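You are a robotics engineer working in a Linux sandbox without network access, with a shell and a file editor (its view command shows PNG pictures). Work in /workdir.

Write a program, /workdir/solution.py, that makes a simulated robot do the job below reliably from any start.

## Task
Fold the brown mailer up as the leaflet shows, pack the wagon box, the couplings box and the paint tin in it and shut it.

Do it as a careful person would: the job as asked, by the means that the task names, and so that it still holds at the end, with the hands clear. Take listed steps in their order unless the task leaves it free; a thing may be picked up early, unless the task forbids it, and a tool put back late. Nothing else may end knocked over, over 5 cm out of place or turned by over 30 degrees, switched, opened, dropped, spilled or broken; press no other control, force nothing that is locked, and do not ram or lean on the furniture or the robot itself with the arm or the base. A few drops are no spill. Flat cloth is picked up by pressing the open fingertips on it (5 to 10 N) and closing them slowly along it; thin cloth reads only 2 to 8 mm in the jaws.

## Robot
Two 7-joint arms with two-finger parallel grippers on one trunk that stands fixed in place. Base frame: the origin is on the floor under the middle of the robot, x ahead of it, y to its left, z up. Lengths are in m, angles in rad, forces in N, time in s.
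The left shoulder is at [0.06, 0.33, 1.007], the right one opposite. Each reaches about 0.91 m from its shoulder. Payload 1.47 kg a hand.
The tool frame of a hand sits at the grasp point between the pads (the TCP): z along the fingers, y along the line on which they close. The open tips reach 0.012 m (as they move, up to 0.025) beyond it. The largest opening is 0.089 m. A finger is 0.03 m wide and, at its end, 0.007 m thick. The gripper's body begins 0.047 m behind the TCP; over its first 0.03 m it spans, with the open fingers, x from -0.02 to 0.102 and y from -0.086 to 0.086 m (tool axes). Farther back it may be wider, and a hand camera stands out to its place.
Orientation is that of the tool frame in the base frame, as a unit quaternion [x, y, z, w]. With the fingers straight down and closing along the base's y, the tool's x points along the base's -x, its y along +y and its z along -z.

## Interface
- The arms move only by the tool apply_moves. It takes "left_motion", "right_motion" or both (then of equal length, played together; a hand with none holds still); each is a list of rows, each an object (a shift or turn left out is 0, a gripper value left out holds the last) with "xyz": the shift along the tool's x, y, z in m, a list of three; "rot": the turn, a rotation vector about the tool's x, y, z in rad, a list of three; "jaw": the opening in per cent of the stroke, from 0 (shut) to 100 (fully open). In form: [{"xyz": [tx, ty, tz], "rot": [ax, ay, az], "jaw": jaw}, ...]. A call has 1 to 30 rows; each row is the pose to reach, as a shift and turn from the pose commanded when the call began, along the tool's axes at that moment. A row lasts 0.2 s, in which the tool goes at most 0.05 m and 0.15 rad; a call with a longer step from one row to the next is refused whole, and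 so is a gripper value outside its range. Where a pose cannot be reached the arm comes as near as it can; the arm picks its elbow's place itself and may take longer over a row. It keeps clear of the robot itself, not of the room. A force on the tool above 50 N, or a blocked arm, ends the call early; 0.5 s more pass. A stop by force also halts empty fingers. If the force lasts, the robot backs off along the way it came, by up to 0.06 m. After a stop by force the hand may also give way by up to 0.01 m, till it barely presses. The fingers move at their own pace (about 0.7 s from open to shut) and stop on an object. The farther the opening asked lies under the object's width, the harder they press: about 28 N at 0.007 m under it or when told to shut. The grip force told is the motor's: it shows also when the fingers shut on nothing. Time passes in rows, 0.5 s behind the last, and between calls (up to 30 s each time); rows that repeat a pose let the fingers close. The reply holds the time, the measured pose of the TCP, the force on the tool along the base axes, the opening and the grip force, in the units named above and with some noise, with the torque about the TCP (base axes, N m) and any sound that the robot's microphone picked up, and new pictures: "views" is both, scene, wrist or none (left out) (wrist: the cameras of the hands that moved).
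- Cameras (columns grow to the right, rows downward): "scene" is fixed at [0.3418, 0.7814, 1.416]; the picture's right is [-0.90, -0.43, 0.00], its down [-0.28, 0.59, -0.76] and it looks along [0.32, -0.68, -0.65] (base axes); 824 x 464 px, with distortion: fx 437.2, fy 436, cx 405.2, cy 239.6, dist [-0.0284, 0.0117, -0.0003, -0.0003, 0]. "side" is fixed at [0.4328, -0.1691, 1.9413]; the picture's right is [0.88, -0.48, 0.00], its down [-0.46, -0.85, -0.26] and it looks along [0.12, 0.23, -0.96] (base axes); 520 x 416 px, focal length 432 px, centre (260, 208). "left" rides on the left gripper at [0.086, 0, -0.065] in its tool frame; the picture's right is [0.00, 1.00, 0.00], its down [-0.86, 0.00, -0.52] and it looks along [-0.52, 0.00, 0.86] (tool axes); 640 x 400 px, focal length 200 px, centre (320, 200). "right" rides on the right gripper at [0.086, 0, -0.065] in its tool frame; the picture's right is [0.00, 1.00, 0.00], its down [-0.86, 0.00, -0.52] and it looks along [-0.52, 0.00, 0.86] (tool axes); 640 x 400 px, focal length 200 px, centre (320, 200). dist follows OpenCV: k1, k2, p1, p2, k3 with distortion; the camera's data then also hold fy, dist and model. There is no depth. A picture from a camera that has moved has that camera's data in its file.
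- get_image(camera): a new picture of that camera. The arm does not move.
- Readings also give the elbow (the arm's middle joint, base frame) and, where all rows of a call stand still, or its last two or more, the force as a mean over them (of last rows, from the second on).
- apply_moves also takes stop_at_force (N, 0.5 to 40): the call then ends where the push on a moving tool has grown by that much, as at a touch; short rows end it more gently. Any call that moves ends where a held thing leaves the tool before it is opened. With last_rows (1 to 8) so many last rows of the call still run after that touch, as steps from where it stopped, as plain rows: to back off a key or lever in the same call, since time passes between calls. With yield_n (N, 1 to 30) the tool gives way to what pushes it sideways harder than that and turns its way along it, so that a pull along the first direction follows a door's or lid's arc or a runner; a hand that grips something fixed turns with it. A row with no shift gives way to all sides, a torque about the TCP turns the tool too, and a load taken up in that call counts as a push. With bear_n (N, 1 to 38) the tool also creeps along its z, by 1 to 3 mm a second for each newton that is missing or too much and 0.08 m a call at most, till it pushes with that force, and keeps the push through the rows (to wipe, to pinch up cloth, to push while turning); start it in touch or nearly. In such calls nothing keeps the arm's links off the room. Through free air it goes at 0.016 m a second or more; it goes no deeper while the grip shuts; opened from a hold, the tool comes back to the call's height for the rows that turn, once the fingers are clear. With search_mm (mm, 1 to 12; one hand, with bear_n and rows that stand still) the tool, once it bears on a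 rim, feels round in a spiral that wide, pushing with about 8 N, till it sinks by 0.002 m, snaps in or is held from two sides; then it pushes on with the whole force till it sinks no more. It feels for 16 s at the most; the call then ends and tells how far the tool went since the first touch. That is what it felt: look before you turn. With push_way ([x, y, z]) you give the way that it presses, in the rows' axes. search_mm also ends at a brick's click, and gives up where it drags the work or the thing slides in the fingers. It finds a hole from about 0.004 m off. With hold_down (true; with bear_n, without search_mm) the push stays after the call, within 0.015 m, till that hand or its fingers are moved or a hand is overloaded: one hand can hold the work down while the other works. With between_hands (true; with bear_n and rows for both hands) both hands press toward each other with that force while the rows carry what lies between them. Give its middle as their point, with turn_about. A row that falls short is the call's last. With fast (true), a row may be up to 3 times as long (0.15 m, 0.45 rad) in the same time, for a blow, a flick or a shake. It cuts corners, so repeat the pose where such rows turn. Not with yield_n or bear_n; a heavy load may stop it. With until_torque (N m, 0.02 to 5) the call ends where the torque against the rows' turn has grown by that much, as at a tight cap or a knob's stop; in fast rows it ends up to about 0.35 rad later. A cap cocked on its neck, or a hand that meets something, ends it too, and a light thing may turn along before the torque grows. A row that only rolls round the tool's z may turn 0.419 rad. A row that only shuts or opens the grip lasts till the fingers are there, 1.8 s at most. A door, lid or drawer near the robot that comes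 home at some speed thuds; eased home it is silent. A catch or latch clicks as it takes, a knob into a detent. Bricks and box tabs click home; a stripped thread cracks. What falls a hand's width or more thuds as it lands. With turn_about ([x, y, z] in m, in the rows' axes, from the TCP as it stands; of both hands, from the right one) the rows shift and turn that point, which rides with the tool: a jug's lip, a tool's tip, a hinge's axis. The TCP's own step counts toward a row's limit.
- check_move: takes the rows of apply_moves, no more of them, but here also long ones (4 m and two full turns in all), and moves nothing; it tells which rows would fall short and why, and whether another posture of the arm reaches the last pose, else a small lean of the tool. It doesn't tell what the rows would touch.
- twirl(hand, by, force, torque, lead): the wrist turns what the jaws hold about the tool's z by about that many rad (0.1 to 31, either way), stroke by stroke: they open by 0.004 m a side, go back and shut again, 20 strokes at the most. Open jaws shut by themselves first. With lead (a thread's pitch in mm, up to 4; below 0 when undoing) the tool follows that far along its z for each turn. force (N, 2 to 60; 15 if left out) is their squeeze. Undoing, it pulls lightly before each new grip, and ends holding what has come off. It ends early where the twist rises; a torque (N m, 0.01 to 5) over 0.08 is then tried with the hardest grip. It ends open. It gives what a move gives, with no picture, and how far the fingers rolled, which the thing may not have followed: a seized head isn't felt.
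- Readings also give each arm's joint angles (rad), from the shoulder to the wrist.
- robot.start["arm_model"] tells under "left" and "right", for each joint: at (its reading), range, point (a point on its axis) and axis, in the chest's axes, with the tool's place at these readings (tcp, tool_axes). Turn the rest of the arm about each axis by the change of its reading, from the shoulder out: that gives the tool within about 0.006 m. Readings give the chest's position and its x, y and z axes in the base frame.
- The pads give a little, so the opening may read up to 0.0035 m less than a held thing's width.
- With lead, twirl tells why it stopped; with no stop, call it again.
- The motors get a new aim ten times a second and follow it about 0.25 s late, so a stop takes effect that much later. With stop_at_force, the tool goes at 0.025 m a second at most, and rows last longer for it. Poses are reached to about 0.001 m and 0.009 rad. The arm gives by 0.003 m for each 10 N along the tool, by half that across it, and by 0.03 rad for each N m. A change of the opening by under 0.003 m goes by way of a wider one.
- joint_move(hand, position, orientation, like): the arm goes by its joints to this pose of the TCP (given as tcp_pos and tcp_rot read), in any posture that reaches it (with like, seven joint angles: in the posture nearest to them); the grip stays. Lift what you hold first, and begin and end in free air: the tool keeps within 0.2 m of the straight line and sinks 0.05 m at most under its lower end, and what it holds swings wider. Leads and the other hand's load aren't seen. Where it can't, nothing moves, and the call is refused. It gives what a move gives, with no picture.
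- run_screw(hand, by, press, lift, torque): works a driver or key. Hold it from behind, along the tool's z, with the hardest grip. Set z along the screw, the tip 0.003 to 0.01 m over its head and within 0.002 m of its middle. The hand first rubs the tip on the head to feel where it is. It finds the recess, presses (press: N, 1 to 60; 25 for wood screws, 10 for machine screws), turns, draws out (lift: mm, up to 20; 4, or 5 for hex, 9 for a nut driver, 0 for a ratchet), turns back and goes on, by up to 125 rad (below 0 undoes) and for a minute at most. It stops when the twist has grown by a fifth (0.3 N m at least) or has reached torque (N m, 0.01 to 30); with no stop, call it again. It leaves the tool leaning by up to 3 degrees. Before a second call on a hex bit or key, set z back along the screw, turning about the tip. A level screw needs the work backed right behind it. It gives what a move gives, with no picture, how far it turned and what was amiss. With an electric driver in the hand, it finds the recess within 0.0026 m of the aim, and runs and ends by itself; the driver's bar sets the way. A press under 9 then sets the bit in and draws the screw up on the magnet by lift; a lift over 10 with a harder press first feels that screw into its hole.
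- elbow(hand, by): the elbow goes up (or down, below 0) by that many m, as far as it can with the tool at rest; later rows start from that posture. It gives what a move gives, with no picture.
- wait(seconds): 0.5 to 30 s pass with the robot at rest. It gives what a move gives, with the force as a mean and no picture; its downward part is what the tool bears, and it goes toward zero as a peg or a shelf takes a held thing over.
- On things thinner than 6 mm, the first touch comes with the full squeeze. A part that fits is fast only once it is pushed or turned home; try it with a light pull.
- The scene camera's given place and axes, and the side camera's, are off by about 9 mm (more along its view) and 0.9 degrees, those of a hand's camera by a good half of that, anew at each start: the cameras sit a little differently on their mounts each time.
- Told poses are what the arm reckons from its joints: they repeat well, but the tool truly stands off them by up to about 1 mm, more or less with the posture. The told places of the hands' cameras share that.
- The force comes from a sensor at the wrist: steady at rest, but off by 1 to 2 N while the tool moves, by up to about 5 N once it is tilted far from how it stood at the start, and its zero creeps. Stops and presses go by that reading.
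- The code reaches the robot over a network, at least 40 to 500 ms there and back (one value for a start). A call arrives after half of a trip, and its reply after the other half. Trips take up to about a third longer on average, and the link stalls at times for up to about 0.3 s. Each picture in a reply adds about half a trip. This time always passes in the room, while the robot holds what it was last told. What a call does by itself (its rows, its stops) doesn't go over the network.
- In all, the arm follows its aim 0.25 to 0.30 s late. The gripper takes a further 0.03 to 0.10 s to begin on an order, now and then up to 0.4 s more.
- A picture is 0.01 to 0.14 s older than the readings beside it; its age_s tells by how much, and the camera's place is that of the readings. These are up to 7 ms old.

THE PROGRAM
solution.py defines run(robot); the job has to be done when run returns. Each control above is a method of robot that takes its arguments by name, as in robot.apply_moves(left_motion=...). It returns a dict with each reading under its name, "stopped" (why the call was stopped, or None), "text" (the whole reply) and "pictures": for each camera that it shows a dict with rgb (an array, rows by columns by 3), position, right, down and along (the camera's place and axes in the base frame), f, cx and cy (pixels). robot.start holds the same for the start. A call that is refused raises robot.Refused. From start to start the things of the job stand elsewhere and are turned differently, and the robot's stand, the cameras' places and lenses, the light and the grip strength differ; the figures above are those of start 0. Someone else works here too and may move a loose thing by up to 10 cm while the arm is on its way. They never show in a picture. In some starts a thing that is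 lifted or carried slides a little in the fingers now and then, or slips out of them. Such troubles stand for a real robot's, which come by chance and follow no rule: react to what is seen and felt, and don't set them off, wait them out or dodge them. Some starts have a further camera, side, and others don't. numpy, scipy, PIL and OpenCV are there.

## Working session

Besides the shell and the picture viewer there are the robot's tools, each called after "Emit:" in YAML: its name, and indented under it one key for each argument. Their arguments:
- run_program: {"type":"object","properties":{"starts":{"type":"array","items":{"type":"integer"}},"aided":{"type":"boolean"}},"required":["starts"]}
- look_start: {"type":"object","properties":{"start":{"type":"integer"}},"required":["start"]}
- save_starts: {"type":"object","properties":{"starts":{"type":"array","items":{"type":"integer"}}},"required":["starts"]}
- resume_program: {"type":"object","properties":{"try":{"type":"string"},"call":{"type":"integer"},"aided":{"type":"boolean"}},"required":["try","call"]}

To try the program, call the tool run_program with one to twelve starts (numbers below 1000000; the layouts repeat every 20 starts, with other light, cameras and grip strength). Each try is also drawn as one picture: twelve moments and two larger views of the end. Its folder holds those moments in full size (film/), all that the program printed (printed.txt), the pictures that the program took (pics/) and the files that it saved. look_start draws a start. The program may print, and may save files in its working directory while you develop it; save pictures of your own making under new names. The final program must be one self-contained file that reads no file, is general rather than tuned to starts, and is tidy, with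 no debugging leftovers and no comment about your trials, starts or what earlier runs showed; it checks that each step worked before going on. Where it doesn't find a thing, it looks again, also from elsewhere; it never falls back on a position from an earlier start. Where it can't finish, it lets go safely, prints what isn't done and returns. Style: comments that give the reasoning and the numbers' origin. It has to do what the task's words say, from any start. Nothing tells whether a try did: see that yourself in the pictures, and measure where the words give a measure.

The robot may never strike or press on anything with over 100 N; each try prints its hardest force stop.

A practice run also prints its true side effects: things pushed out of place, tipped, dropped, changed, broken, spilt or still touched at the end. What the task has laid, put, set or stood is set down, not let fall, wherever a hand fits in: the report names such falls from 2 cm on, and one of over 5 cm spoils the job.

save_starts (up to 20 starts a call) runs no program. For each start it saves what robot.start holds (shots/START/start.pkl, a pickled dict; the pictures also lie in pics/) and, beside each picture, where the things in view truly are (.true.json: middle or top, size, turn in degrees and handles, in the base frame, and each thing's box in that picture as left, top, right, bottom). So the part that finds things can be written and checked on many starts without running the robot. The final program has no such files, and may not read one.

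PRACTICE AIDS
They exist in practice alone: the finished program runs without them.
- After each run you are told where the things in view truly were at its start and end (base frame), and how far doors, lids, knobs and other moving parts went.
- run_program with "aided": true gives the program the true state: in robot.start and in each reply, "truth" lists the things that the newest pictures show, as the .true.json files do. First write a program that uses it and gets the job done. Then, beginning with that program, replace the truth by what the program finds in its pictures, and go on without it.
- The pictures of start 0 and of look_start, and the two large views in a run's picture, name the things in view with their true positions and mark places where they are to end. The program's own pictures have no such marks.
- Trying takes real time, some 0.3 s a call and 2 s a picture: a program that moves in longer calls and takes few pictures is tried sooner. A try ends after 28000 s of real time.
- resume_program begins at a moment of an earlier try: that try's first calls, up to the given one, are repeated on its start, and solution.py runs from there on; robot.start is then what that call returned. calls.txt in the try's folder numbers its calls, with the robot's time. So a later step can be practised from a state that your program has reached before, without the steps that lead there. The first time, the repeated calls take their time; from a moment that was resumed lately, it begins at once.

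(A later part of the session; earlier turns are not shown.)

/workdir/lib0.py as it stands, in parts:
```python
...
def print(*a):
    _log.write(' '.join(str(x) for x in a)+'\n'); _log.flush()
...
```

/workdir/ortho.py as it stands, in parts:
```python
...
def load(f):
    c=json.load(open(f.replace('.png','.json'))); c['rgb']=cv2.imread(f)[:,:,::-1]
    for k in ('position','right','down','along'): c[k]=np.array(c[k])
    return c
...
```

```bash
cd /workdir; ls; cat lib0.py; cat lg
```

```text
exp.py
geom_avg.py
lg
lib0.py
ortho.py
pics
runs
shots
show_truth.py
solution.py
start0
import numpy as np, json, time
from scipy.spatial.transform import Rotation as Rot
np.set_printoptions(precision=1,suppress=True,linewidth=200)
def unit(v):
    v=np.asarray(v,float); return v/np.linalg.norm(v)
def axes(z,x):
    z=unit(z); x=np.asarray(x,float); x=unit(x-z*(x@z)); return np.stack([x,np.cross(z,x),z],1)
def rot(axis,deg): return Rot.from_rotvec(unit(axis)*np.radians(deg)).as_matrix()
def tip_len(w): return 59.1+np.sqrt(55**2-(w/2-9)**2)+61-150
U,V,W=np.eye(3)
class Rig:
    """poses in mailer frame, mm"""
    def __init__(s,robot):
        s.r=robot; s.o=robot.start; s.cmd={}; s.jaw={}
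        for h in ('left','right'):
            s.cmd[h]=s.meas_base(h); s.jaw[h]=100 if s.o[h+'_gripper_width']>0.085 else s.o[h+'_gripper_width']/0.00089
        s.c=np.zeros(3); s.A=np.eye(3); s.T={}
        s.note(s.o)
    def note(s,o):
        for t in o.get('truth',[]) or []: s.T[t['name'].replace('brown mailer ','')]=t
    def frame_truth(s):
        t=s.T['brown mailer']; s.c=np.array([t['centre'][0],t['centre'][1],0.74]); s.A=rot(W,t['yaw'])
    def angles(s):
        return ' '.join(f"{''.join(w[0] for w in t['name'].split()[2:])}={t['now']:.0f}" for t in sorted(s.o.get('truth',[]),key=lambda t:t['name']) if 'now' in t)+' '+' '.join(f"M{np.round(s.A.T@(np.array(t['centre'])-s.c)*1000)} {t['yaw']} {t['tilt']}" for t in s.o.get('truth',[]) if t['name']=='brown mailer')
    def meas_base(s,h):
        return np.array(s.o[h+'_tcp_pos']),Rot.from_quat(s.o[h+'_tcp_rot']).as_matrix()
    def local(s,pose): return s.A.T@(pose[0]-s.c)*1000,s.A.T@pose[1]
    def meas(s,h): return s.local(s.meas_base(h))
    def at(s,h): return s.local(s.cmd[h])
    def force(s,h): return s.A.T@np.array(s.o[h+'_force'])
    def sync(s,h): s.cmd[h]=s.meas_base(h)
    def dense(s,h,way,step,turn):
        p,R=s.at(h); j=s.jaw[h]; out=[]
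        for w in way:
            q=np.asarray(w[0],float); Q=w[1]; k=w[2] if len(w)>2 and w[2] is not None else j
            rv=Rot.from_matrix(Q@R.T).as_rotvec()
            n=max(1,int(np.ceil(max(np.linalg.norm(q-p)/step,np.linalg.norm(rv)/turn)-1e-6)))
            for i in range(1,n+1): out.append((p+(q-p)*i/n,Rot.from_rotvec(rv*i/n).as_matrix()@R,j+(k-j)*i/n))
            p,R,j=q,Q,k
        return out
    def go(s,left=None,right=None,step=40,turn=0.14,**kw):
        rows={h:s.dense(h,w,step,turn) for h,w in (('left',left),('right',right)) if w}
        n=max(len(r) for r in rows.values())
        for r in rows.values(): r+= [r[-1]]*(n-len(r))
        for a in range(0,n,30):
            args={}
            for h,r in rows.items():
                p,R=s.at(h)
                args[h+'_motion']=[dict(xyz=list(R.T@(q-p)/1000),rot=list(Rot.from_matrix(R.T@Q).as_rotvec()),jaw=float(np.clip(j,0,100))) for q,Q,j in r[a:a+30]]
            s.o=s.r.apply_moves(**args,**kw); s.note(s.o)
            for h,r in rows.items():
                q,Q,j=r[a:a+30][-1]; s.cmd[h]=(s.c+s.A@q/1000,s.A@Q); s.jaw[h]=j
            if s.o['stopped']:
                for h in rows: s.sync(h)
                break
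        return s.o
    def look(s,cam):
        o=s.r.get_image(camera=cam); s.note(o); s.o={**s.o,**o}; return o
    def wait(s,t):
        s.o=s.r.wait(seconds=t); s.note(s.o)
    def say(s,tag,hands=('left','right')):
        print(f"{tag} t={s.o['time']:.0f}",*[f"{h[0].upper()} p{s.meas(h)[0]} e{s.meas(h)[0]-s.at(h)[0]} F{s.force(h)} w{s.o[h+'_gripper_width']*1000:.1f}" for h in hands],'|',s.angles(),'|',s.o['stopped'] or '')
def tipat(p,R,off=(0,0,0),w=0):
    """TCP pose with the point off (tool axes, z from the tip) at p"""
    return np.asarray(p,float)-R@(np.array(off,float)+[0,0,tip_len(w)]),R,w/0.89
_log=open('log.txt','w')
def print(*a):
    _log.write(' '.join(str(x) for x in a)+'\n'); _log.flush()
def hold(g,h,n=12):
    p,R=g.at(h)
    g.go(**{h:[(p,R)]*6},bear_n=n,hold_down=True,push_way=list(R.T@-W)); g.sync(h)
def check(g,h,way,step=40,turn=0.14):
    p,R=g.at(h); r=g.dense(h,way,step,turn)[:30]
    return g.r.check_move(**{h+'_motion':[dict(xyz=list(R.T@(q-p)/1000),rot=list(Rot.from_matrix(R.T@Q).as_rotvec()),jaw=float(np.clip(j,0,100))) for q,Q,j in r]})
DOWN=np.diag([1.,-1,-1])
def split(R):
    z=R[:,2]; ax=np.cross(-W,z); n=np.linalg.norm(ax)
    lean=ax/n*np.arctan2(n,-z[2]) if n>1e-9 else np.zeros(3)
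    x=Rot.from_rotvec(-lean).apply(R[:,0])
    return lean,np.arctan2(x[1],x[0])
def join(lean,psi): return Rot.from_rotvec(lean).as_matrix()@rot(W,np.degrees(psi))@DOWN
def swing(g,h,pose,start=None):
    """way points to pose, rolling so that the camera never points at the own shoulder"""
    p,R=start or g.at(h); q,Q=pose[:2]
    sh=g.A.T@(np.array([0.06,0.33 if h=='left' else -0.33,1.0])-g.c)*1000
    def unwrapped(p,R):
        lean,psi=split(R); d=p-R[:,2]*200-sh; out=np.arctan2(d[1],d[0])
        return lean,out+(psi-out+np.pi)%(2*np.pi)-np.pi
    l0,a0=unwrapped(p,R); l1,a1=unwrapped(q,Q)
    if start is None:
        # the wrist's own reading tells on which side of the dead zone it stands
        j=g.o[h+'_joint angles'][6]*(1 if h=='left' else -1); d=p-R[:,2]*200-sh; out=np.arctan2(d[1],d[0])
        a0+=2*np.pi*np.round((out+j-a0)/(2*np.pi))
    n=int(abs(a1-a0)/0.5)+2
    return [(p+(q-p)*t,join(l0+(l1-l0)*t,a0+(a1-a0)*t))+tuple(pose[2:]) for t in np.arange(1,n+1)/n]
def pad(p,R,w,side=1):
    return tipat(p,R,(0,side*(w/2+0.3),0),w)
def joints(g):
    print('  J',*[np.round(g.o[h+'_joint angles'],1) for h in ('left','right')])
#!/bin/bash
d=$(ls -d runs/* | tail -${1:-1} | head -1); echo $d; sed -E 's/ [a-z]+=-?0\b//g; s/: the force on the tool changed.*//; s/ w0.0//g; s/\[ +/[/g; s/  +/ /g' $d/log.txt
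```

```bash
cd /workdir; cat exp.py; cat show_truth.py; cat ortho.py; ls runs; ls pics
```

```text
def run(robot):
    g=Rig(robot); g.frame_truth()
    R0=axes(-W,U)   # y = z x x = -V : +y finger is the front one
    g.go(right=swing(g,'right',pad((300,-100,220),R0,89)),left=[(g.at('left')[0]+[-150,0,0],g.at('left')[1])])
    I=lambda v,z,a,w: pad((30,v,z),rot(U,a)@R0,w,-1)
    g.go(right=[I(-40,120,2.5,82),I(-40,8,2.5,82)])
    g.go(right=[I(-40,-2,2.5,82)],stop_at_force=3,step=1); g.say('touch',['right']); print(g.o['right_wrist_torque'])
    z0=g.at('right')[0][2]-I(-40,0,2.5,82)[0][2]; print(z0)
    def say(t):
        g.say(t,['right']); print('   T',g.A.T@np.array(g.o['right_wrist_torque'])*100,'grip',g.o['right_grasp_force'])
    g.go(right=[I(-40,z0-5,2.5,82)],step=2); say('press')
    g.go(right=[I(-43,z0-5,2.5,72)],step=1); say('close')
    for a,w in [(-3,71),(-8,70),(-14,69),(-20,68),(-26,66),(-32,64)]:
        g.go(right=[I(-44,z0-5+4*np.sin(np.radians(-a)),a,w)],turn=0.04); say(f'a{a}')
    g.look('right')
    g.go(right=[I(-44,z0-3,-25,89)],turn=0.04); say('rel')
    g.go(right=[I(-44,z0+3,0,89)],turn=0.1); say('rel')
    g.wait(3); g.say('3s',[])
    g.wait(20); g.say('20s',[])
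import json,glob,pickle
for s in range(20):
    th={}
    for f in glob.glob(f'shots/{s}/pics/*.true.json'):
        for t in json.load(open(f))['things']: th[t['name']]=t
    d=pickle.load(open(f'shots/{s}/start.pkl','rb'))
    print(s,list(d['pictures']),d['left_tcp_pos'],d['right_tcp_pos'],d['chest position'], d['pictures']['scene']['position'])
    for n,t in th.items():
        if 'size' in t: print('   ',n,t.get('centre',t.get('top')),t['size'],t['yaw'])
    print('    ',[n.replace('brown mailer ','') for n,t in th.items() if 'size' not in t])
import numpy as np, cv2, json, glob
def load(f):
    c=json.load(open(f.replace('.png','.json'))); c['rgb']=cv2.imread(f)[:,:,::-1]
    for k in ('position','right','down','along'): c[k]=np.array(c[k])
    return c
def project(c,P):
    d=P-c['position']; z=d@c['along']; x=d@c['right']/z; y=d@c['down']/z
    if 'dist' in c:
        k1,k2,p1,p2,k3=c['dist']; r=x*x+y*y; g=1+k1*r+k2*r*r+k3*r**3
        x,y=x*g+2*p1*x*y+p2*(r+2*x*x),y*g+p1*(r+2*y*y)+2*p2*x*y
    return np.stack([c['cx']+c['f']*x,c['cy']+c.get('fy',c['f'])*y],-1)
if __name__=='__main__':
    fs=sorted(glob.glob('runs/003_start12/pics/*_left.png'))[1:7]
    c0=np.array([0.374,0.158,0.743]); yaw=-15.2
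    f=np.array([np.cos(np.radians(yaw)),np.sin(np.radians(yaw)),0]); l=np.array([-f[1],f[0],0])
    S=3
    U,V=np.meshgrid(np.arange(-240*S,240*S)/S/1000,np.arange(300*S,-130*S,-1)/S/1000)
    P=c0+V[...,None]*f-U[...,None]*l
    out=np.zeros(U.shape+(3,),np.uint8); best=np.full(U.shape,9.)
    for fn in fs:
        c=load(fn); uv=project(c,P).astype(np.float32)-0.5
        im=cv2.remap(c['rgb'],uv[...,0],uv[...,1],cv2.INTER_CUBIC)
        d=np.linalg.norm(P-c['position'],axis=-1)
        ok=(uv[...,0]>1)&(uv[...,0]<638)&(uv[...,1]>1)&(uv[...,1]<232)&(d<best)&((P-c['position'])@c['along']>0)
        out[ok]=im[ok]; best[ok]=d[ok]
    for k in range(-240,241,20):
        cv2.line(out,((k+240)*S,0),((k+240)*S,12),(0,0,255),1); cv2.putText(out,str(k),((k+240)*S-12,26),0,0.4,(0,0,255))
    for k in range(-120,301,20):
        cv2.line(out,(0,(300-k)*S),(12,(300-k)*S),(0,0,255),1); cv2.putText(out,str(k),(14,(300-k)*S+4),0,0.4,(0,0,255))
    cv2.imwrite('pics/ortho.png',out[:,:,::-1])
002_start0
003_start12
004_start4
005_start4
006_start4
007_start4
008_start4
009_start18
010_start4
011_start3
012_start4
013_start4
014_start4
015_start4
016_start4
017_start4
018_start4
019_start4
all_left_0.png
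all_left_1.png
all_scene_0.png
all_scene_1.png
e002.png
e004.png
e007.png
e009.png
e011.png
leaf.png
ortho.png
t.png
```

View /workdir/pics/ortho.png

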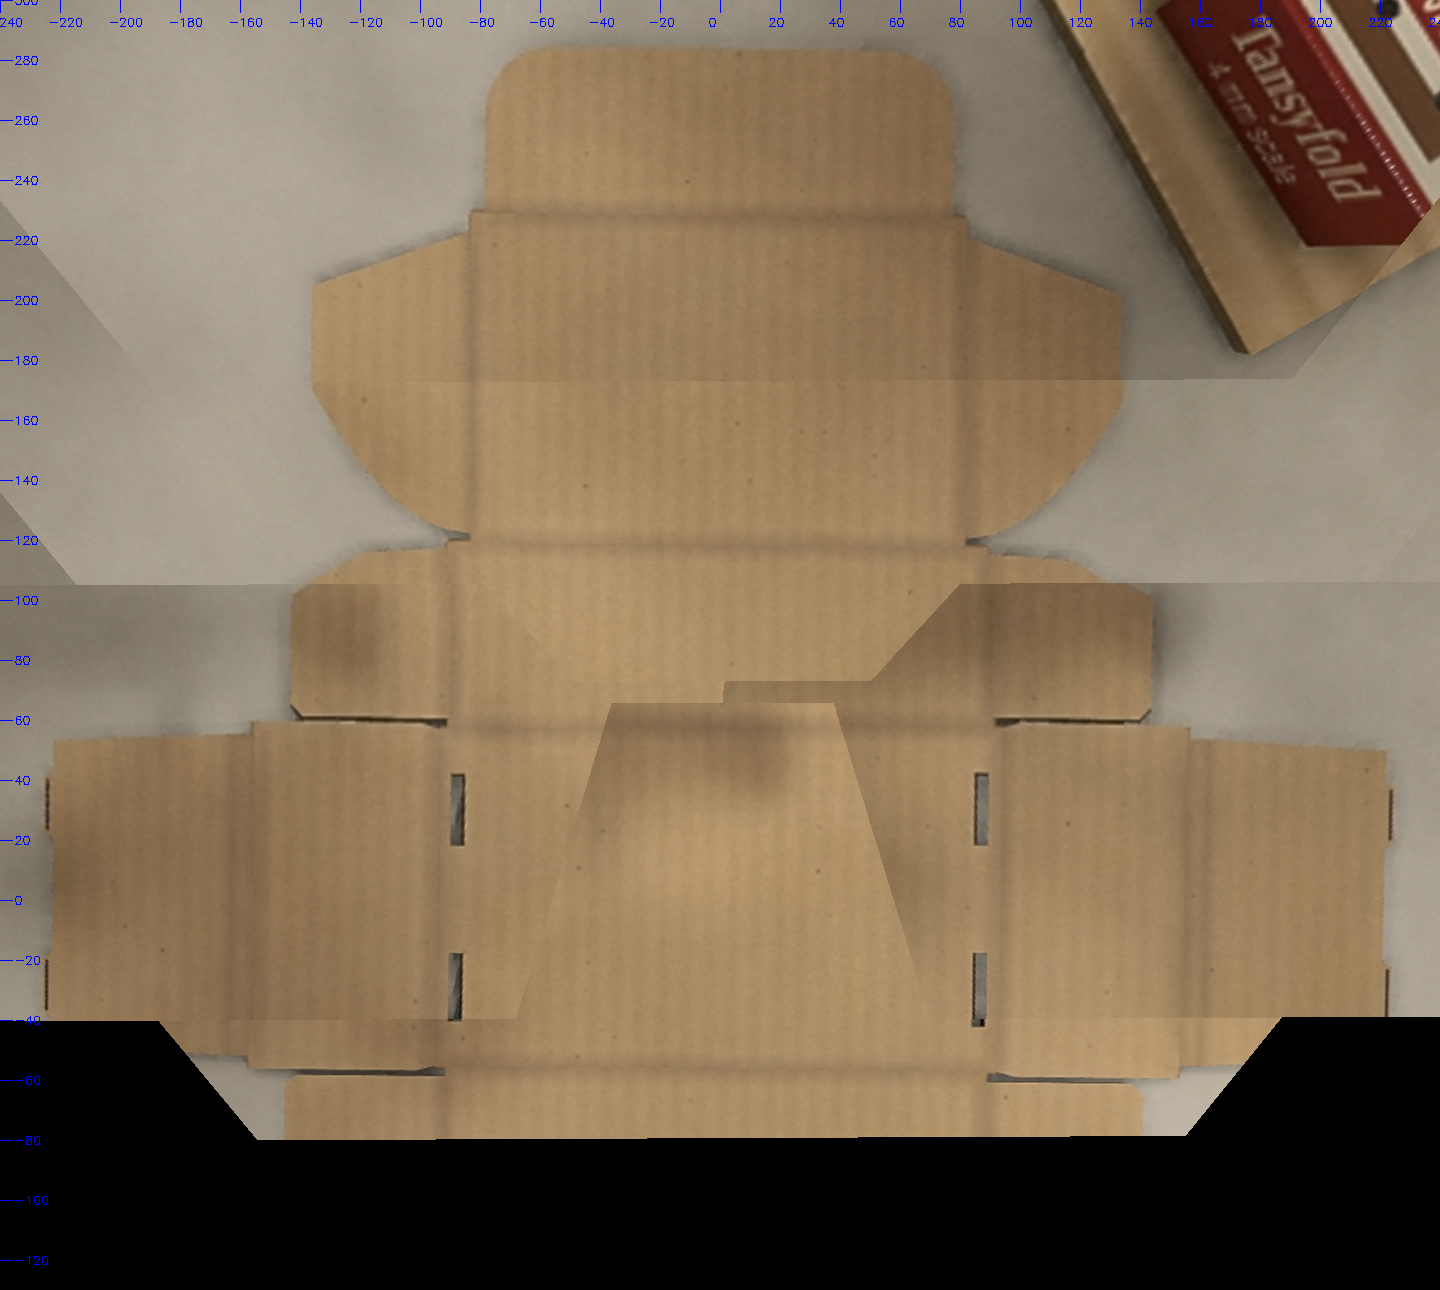

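View /workdir/start0/pics/000_scene.png

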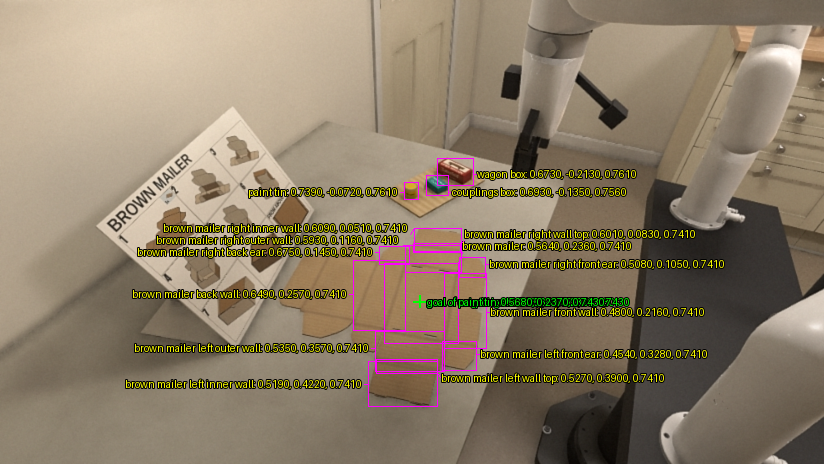

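```bash
cd /workdir; python3 show_truth.py | grep -v "^     \[" | grep -E "^[0-9]|brown|board|table" | cut -c1-200; python3 -c "
import json
d=json.load(open('shots/4/pics/000_scene.true.json'))
for t in d['things']: print(t)
print([k for k in d])"
```

```text
0 ['scene', 'right', 'left', 'side'] [0.4262, 0.1803, 1.0793] [0.4631, -0.6522, 1.0464] [0.0001, 0.0001, 1.0072] [0.3418 0.7814 1.416 ]
    brown mailer [0.564, 0.236, 0.741] [0.186, 0.113, 0.003] -76.0
    brown mailer inside [0.568, 0.237, 0.743] [0.142, 0.086] -76.0
1 ['scene', 'right', 'left', 'side'] [0.4192, 0.1963, 1.074] [0.43, -0.1723, 1.065] [-0.0, -0.0001, 1.0069] [0.3485 1.084  1.5446]
    brown mailer [0.458, 0.211, 0.741] [0.186, 0.113, 0.003] -105.0
    brown mailer inside [0.462, 0.21, 0.743] [0.142, 0.086] -105.0
2 ['scene', 'right', 'left', 'side'] [0.4131, 0.2089, 1.0822] [0.4242, -0.1849, 1.0508] [-0.0001, -0.0001, 1.0071] [-0.0468 -0.2266  1.5465]
    brown mailer [0.345, 0.181, 0.741] [0.186, 0.113, 0.003] -78.0
    brown mailer inside [0.349, 0.181, 0.743] [0.142, 0.086] -78.0
    goods board [0.422, -0.141, 0.743] [0.14, 0.25, 0.006] 86.0
3 ['scene', 'right', 'left', 'side'] [0.3908, 0.0271, 1.0571] [0.4542, -0.4232, 1.0243] [-0.0, 0.0, 1.0069] [-0.2057  0.2082  1.4476]
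    brown mailer [0.311, 0.021, 0.741] [0.186, 0.113, 0.003] -79.0
    brown mailer inside [0.315, 0.022, 0.743] [0.142, 0.086] -79.0
    goods board [0.467, -0.277, 0.743] [0.14, 0.25, 0.006] 174.0
4 ['scene', 'right', 'left', 'side'] [0.4289, 0.1748, 1.0181] [0.3959, -0.2404, 1.0827] [0.0001, -0.0001, 1.0072] [ 0.5459 -0.6639  1.4536]
    brown mailer [0.45, 0.115, 0.741] [0.186, 0.113, 0.003] -64.0
    brown mailer inside [0.453, 0.116, 0.743] [0.142, 0.086] -64.0
5 ['scene', 'right', 'left', 'side'] [0.4389, 0.1464, 1.0063] [0.4126, -0.2104, 1.0555] [0.0, -0.0001, 1.0071] [ 0.3001 -1.037   1.5509]
    brown mailer [0.348, 0.133, 0.741] [0.186, 0.113, 0.003] -110.0
    brown mailer inside [0.352, 0.132, 0.743] [0.142, 0.086] -110.0
    goods board [0.405, -0.185, 0.743] [0.14, 0.25, 0.006] -6.0
6 ['scene', 'right', 'left', 'side'] [0.4508, 0.1055, 1.0513] [0.4611, -0.2812, 1.0241] [0.0001, 0.0001, 1.007] [0.0658 0.6283 1.4072]
    brown mailer [0.377, 0.12, 0.741] [0.186, 0.113, 0.003] -99.0
    brown mailer inside [0.381, 0.119, 0.743] [0.142, 0.086] -99.0
    goods board [0.589, -0.222, 0.743] [0.14, 0.25, 0.006] -26.0
7 ['scene', 'right', 'left', 'side'] [0.4137, 0.2087, 1.045] [0.4223, -0.1873, 1.0236] [0.0, 0.0, 1.007] [0.0288 0.6231 1.4308]
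    brown mailer [0.361, 0.179, 0.741] [0.186, 0.113, 0.003] -74.0
    brown mailer inside [0.365, 0.18, 0.743] [0.142, 0.086] -74.0
    goods board [0.599, -0.118, 0.743] [0.14, 0.25, 0.006] 153.0
8 ['scene', 'right', 'left', 'side'] [0.4433, 0.1327, 1.0027] [0.4708, -0.2642, 1.0072] [0.0002, 0.0001, 1.0071] [0.0881 0.7558 1.3662]
    brown mailer [0.356, 0.154, 0.741] [0.186, 0.113, 0.003] -118.0
    brown mailer inside [0.359, 0.152, 0.743] [0.142, 0.086] -118.0
    goods board [0.408, -0.186, 0.743] [0.14, 0.25, 0.006] -128.0
9 ['scene', 'right', 'left', 'side'] [0.4141, 0.2064, 1.0665] [0.4376, -0.1517, 1.0688] [-0.0, 0.0, 1.0071] [0.1851 1.3483 1.8115]
    brown mailer [0.689, 0.263, 0.741] [0.186, 0.113, 0.003] 122.0
    brown mailer inside [0.686, 0.26, 0.743] [0.142, 0.086] 122.0
    goods board [0.608, -0.201, 0.743] [0.14, 0.25, 0.006] -179.0
10 ['scene', 'right', 'left', 'side'] [0.4474, 0.1195, 1.0093] [0.5209, -0.3272, 1.0298] [-0.0001, 0.0, 1.007] [0.3021 0.6552 1.406 ]
    brown mailer [0.342, 0.045, 0.741] [0.186, 0.113, 0.003] -111.0
    brown mailer inside [0.346, 0.044, 0.743] [0.142, 0.086] -111.0
    goods board [0.565, -0.261, 0.743] [0.14, 0.25, 0.006] 96.0
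11 ['scene', 'right', 'left', 'side'] [0.3891, 0.0416, 1.0536] [0.3978, -0.2359, 1.0694] [-0.0, 0.0001, 1.0069] [0.2535 0.6728 1.3725]
    brown mailer [0.383, 0.084, 0.741] [0.186, 0.113, 0.003] -88.0
    brown mailer inside [0.387, 0.084, 0.743] [0.142, 0.086] -88.0
    goods board [0.439, -0.279, 0.743] [0.14, 0.25, 0.006] -167.0
12 ['scene', 'right', 'left', 'side'] [0.6263, 0.2151, 0.9836] [0.4128, -0.209, 1.035] [-0.0, 0.0, 1.007] [-0.0673 -0.4145  1.5023]
    brown mailer [0.374, 0.158, 0.741] [0.186, 0.113, 0.003] -105.0
    brown mailer inside [0.378, 0.157, 0.743] [0.142, 0.086] -105.0
    goods board [0.604, -0.162, 0.743] [0.14, 0.25, 0.006] 15.0
13 ['scene', 'right', 'left', 'side'] [0.4474, 0.28, 1.0418] [0.3805, -0.093, 1.0758] [0.0001, -0.0001, 1.007] [ 0.2345 -0.5412  1.5062]
    brown mailer [0.341, 0.262, 0.741] [0.186, 0.113, 0.003] -64.0
    brown mailer inside [0.345, 0.264, 0.743] [0.142, 0.086] -64.0
    goods board [0.425, -0.139, 0.743] [0.14, 0.25, 0.006] -18.0
14 ['scene', 'right', 'left', 'side'] [0.4071, 0.2215, 1.0781] [0.4569, -0.1812, 1.0087] [-0.0, 0.0, 1.0071] [0.0398 0.757  1.3183]
    brown mailer [0.345, 0.206, 0.741] [0.186, 0.113, 0.003] -93.0
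    brown mailer inside [0.349, 0.206, 0.743] [0.142, 0.086] -93.0
    goods board [0.651, -0.088, 0.743] [0.14, 0.25, 0.006] 18.0
15 ['scene', 'right', 'left', 'side'] [0.4391, 0.1463, 1.0066] [0.425, -0.1835, 1.0128] [-0.0001, -0.0, 1.0069] [-0.0923 -0.3096  1.4814]
    brown mailer [0.358, 0.165, 0.741] [0.186, 0.113, 0.003] -62.0
    brown mailer inside [0.361, 0.167, 0.743] [0.142, 0.086] -62.0
    goods board [0.424, -0.181, 0.743] [0.14, 0.25, 0.006] -80.0
16 ['scene', 'right', 'left', 'side'] [0.4737, 0.2475, 1.0153] [0.4244, -0.1845, 1.0803] [0.0001, 0.0001, 1.0068] [ 0.4637 -0.7039  1.4398]
    brown mailer [0.443, 0.224, 0.741] [0.186, 0.113, 0.003] -110.0
    brown mailer inside [0.447, 0.223, 0.743] [0.142, 0.086] -110.0
17 ['scene', 'right', 'left', 'side'] [0.4364, 0.1546, 0.9908] [0.4384, -0.2202, 1.0664] [0.0001, -0.0001, 1.0068] [0.3299 1.1476 1.6032]
    brown mailer [0.363, 0.113, 0.741] [0.186, 0.113, 0.003] -57.0
    brown mailer inside [0.367, 0.116, 0.743] [0.142, 0.086] -57.0
18 ['scene', 'right', 'left', 'side'] [0.4529, 0.2, 1.0678] [0.442, -0.1374, 1.0483] [0.0001, 0.0001, 1.007] [ 0.063  -0.4155  1.919 ]
    brown mailer [0.548, 0.24, 0.741] [0.186, 0.113, 0.003] -66.0
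    brown mailer inside [0.552, 0.242, 0.743] [0.142, 0.086] -66.0
    goods board [0.633, -0.216, 0.743] [0.14, 0.25, 0.006] 105.0
19 ['scene', 'right', 'left', 'side'] [0.3816, 0.0883, 1.0694] [0.3947, -0.2417, 1.0579] [-0.0, -0.0001, 1.007] [0.2442 0.7809 1.9033]
    brown mailer [0.435, 0.173, 0.741] [0.186, 0.113, 0.003] -114.0
    brown mailer inside [0.439, 0.171, 0.743] [0.142, 0.086] -114.0
{'name': 'brown mailer', 'centre': [0.45, 0.115, 0.741], 'size': [0.186, 0.113, 0.003], 'yaw': -64.0, 'tilt': 0, 'foot_top_z': [0.74, 0.743], 'box': [321, 196, 417, 275]}
{'name': 'wagon box', 'centre': [0.698, -0.181, 0.761], 'size': [0.092, 0.042, 0.03], 'yaw': -59.0, 'tilt': 0, 'foot_top_z': [0.746, 0.776], 'box': [492, 330, 558, 400]}
{'name': 'brown mailer inside', 'top': [0.453, 0.116, 0.743], 'size': [0.142, 0.086], 'yaw': -64.0}
{'name': 'couplings box', 'centre': [0.632, -0.226, 0.756], 'size': [0.052, 0.036, 0.02], 'yaw': -70.0, 'tilt': 0, 'foot_top_z': [0.746, 0.766], 'box': [459, 370, 499, 414]}
{'name': 'paint tin', 'centre': [0.556, -0.243, 0.761], 'size': [0.034, 0.034, 0.03], 'yaw': -63.0, 'tilt': 0, 'foot_top_z': [0.746, 0.776], 'box': [411, 382, 437, 415]}
{'name': 'brown mailer left outer wall', 'centre': [0.395, 0.226, 0.741], 'moves': 'turns', 'axis': [0.9, 0.44, 0.0], 'pivot': [0.409, 0.199, 0.741], 'now': -0.0, 'shut_open': [90.0, 0.0], 'box': [312, 178, 377, 210]}
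{'name': 'brown mailer left back ear', 'centre': [0.476, 0.255, 0.741], 'handles': [[0.464, 0.271, 0.741]], 'moves': 'turns', 'axis': [0.9, 0.44, 0.0], 'pivot': [0.489, 0.234, 0.741], 'now': 0.0, 'shut_open': [90.0, 0.0], 'box': [370, 176, 404, 196]}
{'name': 'brown mailer left wall top', 'centre': [0.381, 0.257, 0.741], 'moves': 'turns', 'axis': [0.9, 0.44, 0.0], 'pivot': [0.382, 0.254, 0.741], 'now': 0.0, 'shut_open': [90.0, 0.0], 'box': [313, 177, 364, 191]}
{'name': 'brown mailer back wall', 'centre': [0.528, 0.153, 0.741], 'moves': 'turns', 'axis': [0.44, -0.9, 0.0], 'pivot': [0.5, 0.139, 0.741], 'now': -0.0, 'shut_open': [90.0, 0.0], 'box': [378, 189, 448, 255]}
{'name': 'brown mailer left front ear', 'centre': [0.322, 0.181, 0.741], 'handles': [[0.317, 0.2, 0.741]], 'moves': 'turns', 'axis': [0.9, 0.44, 0.0], 'pivot': [0.331, 0.157, 0.741], 'now': -0.0, 'shut_open': [90.0, 0.0], 'box': [289, 196, 320, 219]}
{'name': 'brown mailer front wall', 'centre': [0.372, 0.077, 0.741], 'moves': 'turns', 'axis': [-0.44, 0.9, 0.0], 'pivot': [0.399, 0.09, 0.741], 'now': 0.0, 'shut_open': [90.0, 0.0], 'box': [292, 211, 355, 284]}
{'name': 'brown mailer left inner wall', 'centre': [0.366, 0.287, 0.741], 'handles': [[0.356, 0.307, 0.741]], 'moves': 'turns', 'axis': [0.9, 0.44, 0.0], 'pivot': [0.379, 0.26, 0.741], 'now': 0.0, 'shut_open': [90.0, 0.0], 'box': [305, 162, 363, 190]}
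{'name': 'brown mailer left lid wing', 'centre': [0.56, 0.284, 0.741], 'handles': [[0.561, 0.309, 0.741]], 'moves': 'turns', 'axis': [0.9, 0.44, 0.0], 'pivot': [0.567, 0.263, 0.741], 'now': 0.0, 'shut_open': [90.0, 0.0], 'box': [408, 167, 453, 191]}
{'name': 'brown mailer lid', 'centre': [0.605, 0.19, 0.741], 'moves': 'turns', 'axis': [0.44, -0.9, 0.0], 'pivot': [0.555, 0.166, 0.741], 'now': -0.0, 'shut_open': [90.0, 0.0], 'box': [408, 177, 498, 242]}
{'name': 'brown mailer right outer wall', 'centre': [0.504, 0.003, 0.741], 'moves': 'turns', 'axis': [-0.9, -0.44, 0.0], 'pivot': [0.49, 0.031, 0.741], 'now': -0.0, 'shut_open': [90.0, 0.0], 'box': [356, 256, 433, 301]}
{'name': 'brown mailer right back ear', 'centre': [0.577, 0.049, 0.741], 'handles': [[0.582, 0.03, 0.741]], 'moves': 'turns', 'axis': [-0.9, -0.44, 0.0], 'pivot': [0.568, 0.072, 0.741], 'now': 0.0, 'shut_open': [90.0, 0.0], 'box': [418, 245, 452, 273]}
['time_s', 'things']
```

```bash
cd /workdir; ls runs/018_start4 runs/011_start3; ./lg 2 | cut -c1-220; ./lg 9 | cut -c1-200 | head -60
```

```text
runs/011_start3:
calls.txt
film
film.png
log.txt
pics
printed.txt
solution.py

runs/018_start4:
calls.txt
film
film.png
log.txt
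pics
printed.txt
solution.py
runs/018_start4
hold t=18 L p[-17.1 29.7 24.4] e[-0. 0.1 5.4] F[-3.1 -3.7 13.4] | M[0. 0. 1.] -64.0 0 | 
push t=20 L p[-16.9 32.4 24.8] e[0.2 2.8 5.8] F[-1.5 0.8 10.6] R p[30.5 -67.8 14.7] e[0.5 -3.8 0.1] F[1.6 -7.6 4.6] w89.1 | M[1. 4. 1.] -64.0 0 | 
9 t=22 L p[-16.7 33.2 24.8] e[0.3 3.6 5.8] F[-1. 1.5 10.5] R p[31.2 -66.1 20.9] e[1.2 -4.1 -4. ] F[1.8 -5.6 -1. ] w88.8 | fw=6 M[1. 6. 1.] -64.0 0 | 
[-110. 5.5]
18 t=23 L p[-16.6 34. 25.5] e[0.5 4.4 6.5] F[-1.1 3. 10.9] R p[31.5 -63.9 30.1] e[1.5 -4.6 -4.2] F[1.5 -6.4 -1.9] w88.8 | bw=1 fw=12 M[1. 7. 2.] -63.0 1 | 
[-107.8 14.7]
27 t=24 L p[-16.7 34. 25.1] e[0.4 4.5 6.1] F[-1. 3.2 9.9] R p[29.9 -54.8 43.1] e[-0.1 0.7 0. ] F[-0.4 0.3 0. ] w88.8 | M[1. 7. 1.] -63.0 0 | 
[-98.8 27.7]
36 t=25 L p[-16.6 33.9 25.1] e[0.4 4.3 6.1] F[-1.3 2.8 10. ] R p[30.4 -50.6 51.3] e[0.4 0.2 0. ] F[0.3 0.1 0.1] w88.8 | M[1. 7. 1.] -63.0 0 | 
[-94.6 35.9]
45 t=27 L p[-16.6 33.9 25.1] e[0.4 4.3 6.1] F[-1.1 2.8 10. ] R p[30.5 -45. 58.1] e[0.5 0.4 -0.4] F[-0.2 0.1 0.1] w88.8 | M[1. 7. 1.] -63.0 0 | 
[-89. 42.7]
rel t=28 L p[-16.6 33.9 25.1] e[0.4 4.3 6.1] F[-0.8 2.9 9.7] R p[30.3 -70.2 58.6] e[0.3 0.2 0.1] F[-0.4 -0. 0.2] w88.8 | M[1. 7. 1.] -63.0 0 | 
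3s t=32 L p[-16.6 33.8 25.1] e[0.5 4.2 6.1] F[-0.8 2.4 10.1] | M[1. 7. 1.] -63.0 0 | 
20s t=52 L p[-16.3 33.4 25.1] e[0.8 3.9 6.1] F[-0.8 2.3 10. ] | M[1. 6. 1.] -63.0 0 | 
runs/011_start3
{'stopped': None, 'text': 'every row is in reach', 'every row is in reach': ''}
go t=9 L p[-5.7 1.2 173.3] e[-5.7 1.2 -1.1] F[-12.7 -2.3 1.5] R p[96.6 0.8 173.2] e[6.6 0.8 -1.2] F[12.9 2. -1.9] | | 
time: 8.8
left_tcp_pos: [0.4212, 0.0057, 0.9133]
left_tcp_rot: [-0.004, 1.0, -0.005, 0.003]
left_force: [-2.3, 12.7, 1.5]
left_wrist_torque: [-0.58, -0.09, -0.07]
left_gripper_width: 0.0
left_grasp_force: 19.8
left_joint angles: [0.557, 0.105, 0.178, 2.08, -0.017, 0.948, -2.391]
left_elbow: [0.1248, 0.2789, 1.293]
right_tcp_pos: [0.4208, -0.0966, 0.9132]
right_tcp_rot: [0.008, 1.0, 0.004, -0.001]
right_force: [2.0, -12.9, -1.9]
right_wrist_torque: [0.44, 0.07, -0.14]
right_gripper_width: 0.0
right_grasp_force: 20.8
right_joint angles: [-1.061, -0.88, 1.372, 2.208, 0.906, 1.312, 3.047]
right_elbow: [-0.0019, -0.1139, 1.2018]
right joints allow a turn about the tool's z of: [0.0, -6.283]
chest position: [-0.0001, 0.0, 1.0069]
chest axes: [[1.0, 0.0, 0.0001], [0.0, 1.0, 0.0], [-0.0001, 0.0, 1.0]]
```

```bash
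cd /workdir; python3 - <<'E'
import pickle,json
d=pickle.load(open('shots/4/start.pkl','rb'))
print(d.keys())
print(json.dumps(d['arm_model'])[:3000])
print({k:v for k,v in d['pictures']['left'].items() if k!='rgb'})
E
cat runs/018_start4/calls.txt | cut -c1-150 | head -50
```

```text
dict_keys(['stopped', 'text', 'time', 'left_tcp_pos', 'left_tcp_rot', 'left_force', 'left_wrist_torque', 'left_gripper_width', 'left_grasp_force', 'left_joint angles', 'left_elbow', 'right_tcp_pos', 'right_tcp_rot', 'right_force', 'right_wrist_torque', 'right_gripper_width', 'right_grasp_force', 'right_joint angles', 'right_elbow', 'chest position', 'chest axes', 'pictures', 'arm_model'])
{"left": {"at": [0.68365, -0.27035, -0.25517, 2.16508, -0.07138, 1.23814, -2.6803], "range": [[-3.05433, 3.05433], [-2.02458, 2.05949], [-3.05433, 3.05433], [-0.05236, 3.15905], [-3.05433, 3.05433], [-1.65806, 3.10669], [-3.05433, 3.05433]], "point": [[0.06, 0.33, 0.0], [0.06, 0.33, 0.0], [-0.0007, 0.3794, 0.2824], [0.0456, 0.3588, 0.2959], [0.3607, 0.2086, 0.2576], [0.3607, 0.2086, 0.2576], [0.4289, 0.1747, 0.1607]], "axis": [[0.0, 0.0, -1.0], [0.6316, 0.7753, 0.0], [0.2071, -0.1687, -0.9637], [0.4226, 0.9038, -0.0674], [-0.847, 0.4204, 0.3254], [0.4446, 0.8958, 0.0], [-0.0011, 0.0005, 1.0]], "slides": [false, false, false, false, false, false, false], "tcp": [0.4291, 0.1747, 0.0109], "tool_axes": [[-1.0, -0.0005, -0.0011], [-0.0005, 1.0, -0.0005], [0.0011, -0.0005, -1.0]]}, "right": {"at": [1.3343, -0.68696, -0.74316, 2.1101, -0.44314, 1.57219, -2.42444], "range": [[-3.05433, 3.05433], [-2.02458, 2.05949], [-3.05433, 3.05433], [-0.05236, 3.15905], [-3.05433, 3.05433], [-1.65806, 3.10669], [-3.05433, 3.05433]], "point": [[0.06, -0.33, 0.0], [0.06, -0.33, 0.0], [0.0165, -0.5106, 0.2266], [0.058, -0.4899,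 0.2511], [0.3383, -0.2907, 0.3223], [0.3383, -0.2907, 0.3223], [0.3958, -0.2407, 0.2254]], "axis": [[0.0, 0.0, 1.0], [-0.9721, 0.2344, 0.0], [-0.1486, -0.6165, 0.7732], [-0.5932, 0.6812, 0.4291], [0.7552, 0.6554, 0.0035], [-0.6554, 0.7552, 0.0003], [0.0014, 0.0017, -1.0]], "slides": [false, false, false, false, false, false, false], "tcp": [0.396, -0.2405, 0.0756], "tool_axes": [[-1.0, 0.0024, -0.0014], [0.0024, 1.0, 0.0017], [0.0014, 0.0017, -1.0]]}}
{'position': array([0.342 , 0.1746, 1.0826]), 'right': array([-1.5e-03,  1.0e+00,  7.0e-04]), 'down': array([0.8556, 0.001 , 0.5176]), 'along': array([ 0.5176,  0.0014, -0.8556]), 'f': 199.7, 'cx': 320.0, 'cy': 200.0, 'age_s': 0.04}
1 6.6 s apply_moves
2 9.2 s apply_moves
3 12.2 s apply_moves
4 14.4 s apply_moves
5 16.2 s apply_moves
6 17.6 s apply_moves
7 20.2 s apply_moves
8 21.7 s apply_moves
9 22.9 s apply_moves
10 24.1 s apply_moves
11 25.3 s apply_moves
12 26.6 s apply_moves
13 28.2 s apply_moves
14 28.3 s get_image
15 31.9 s wait
16 52.5 s wait
```

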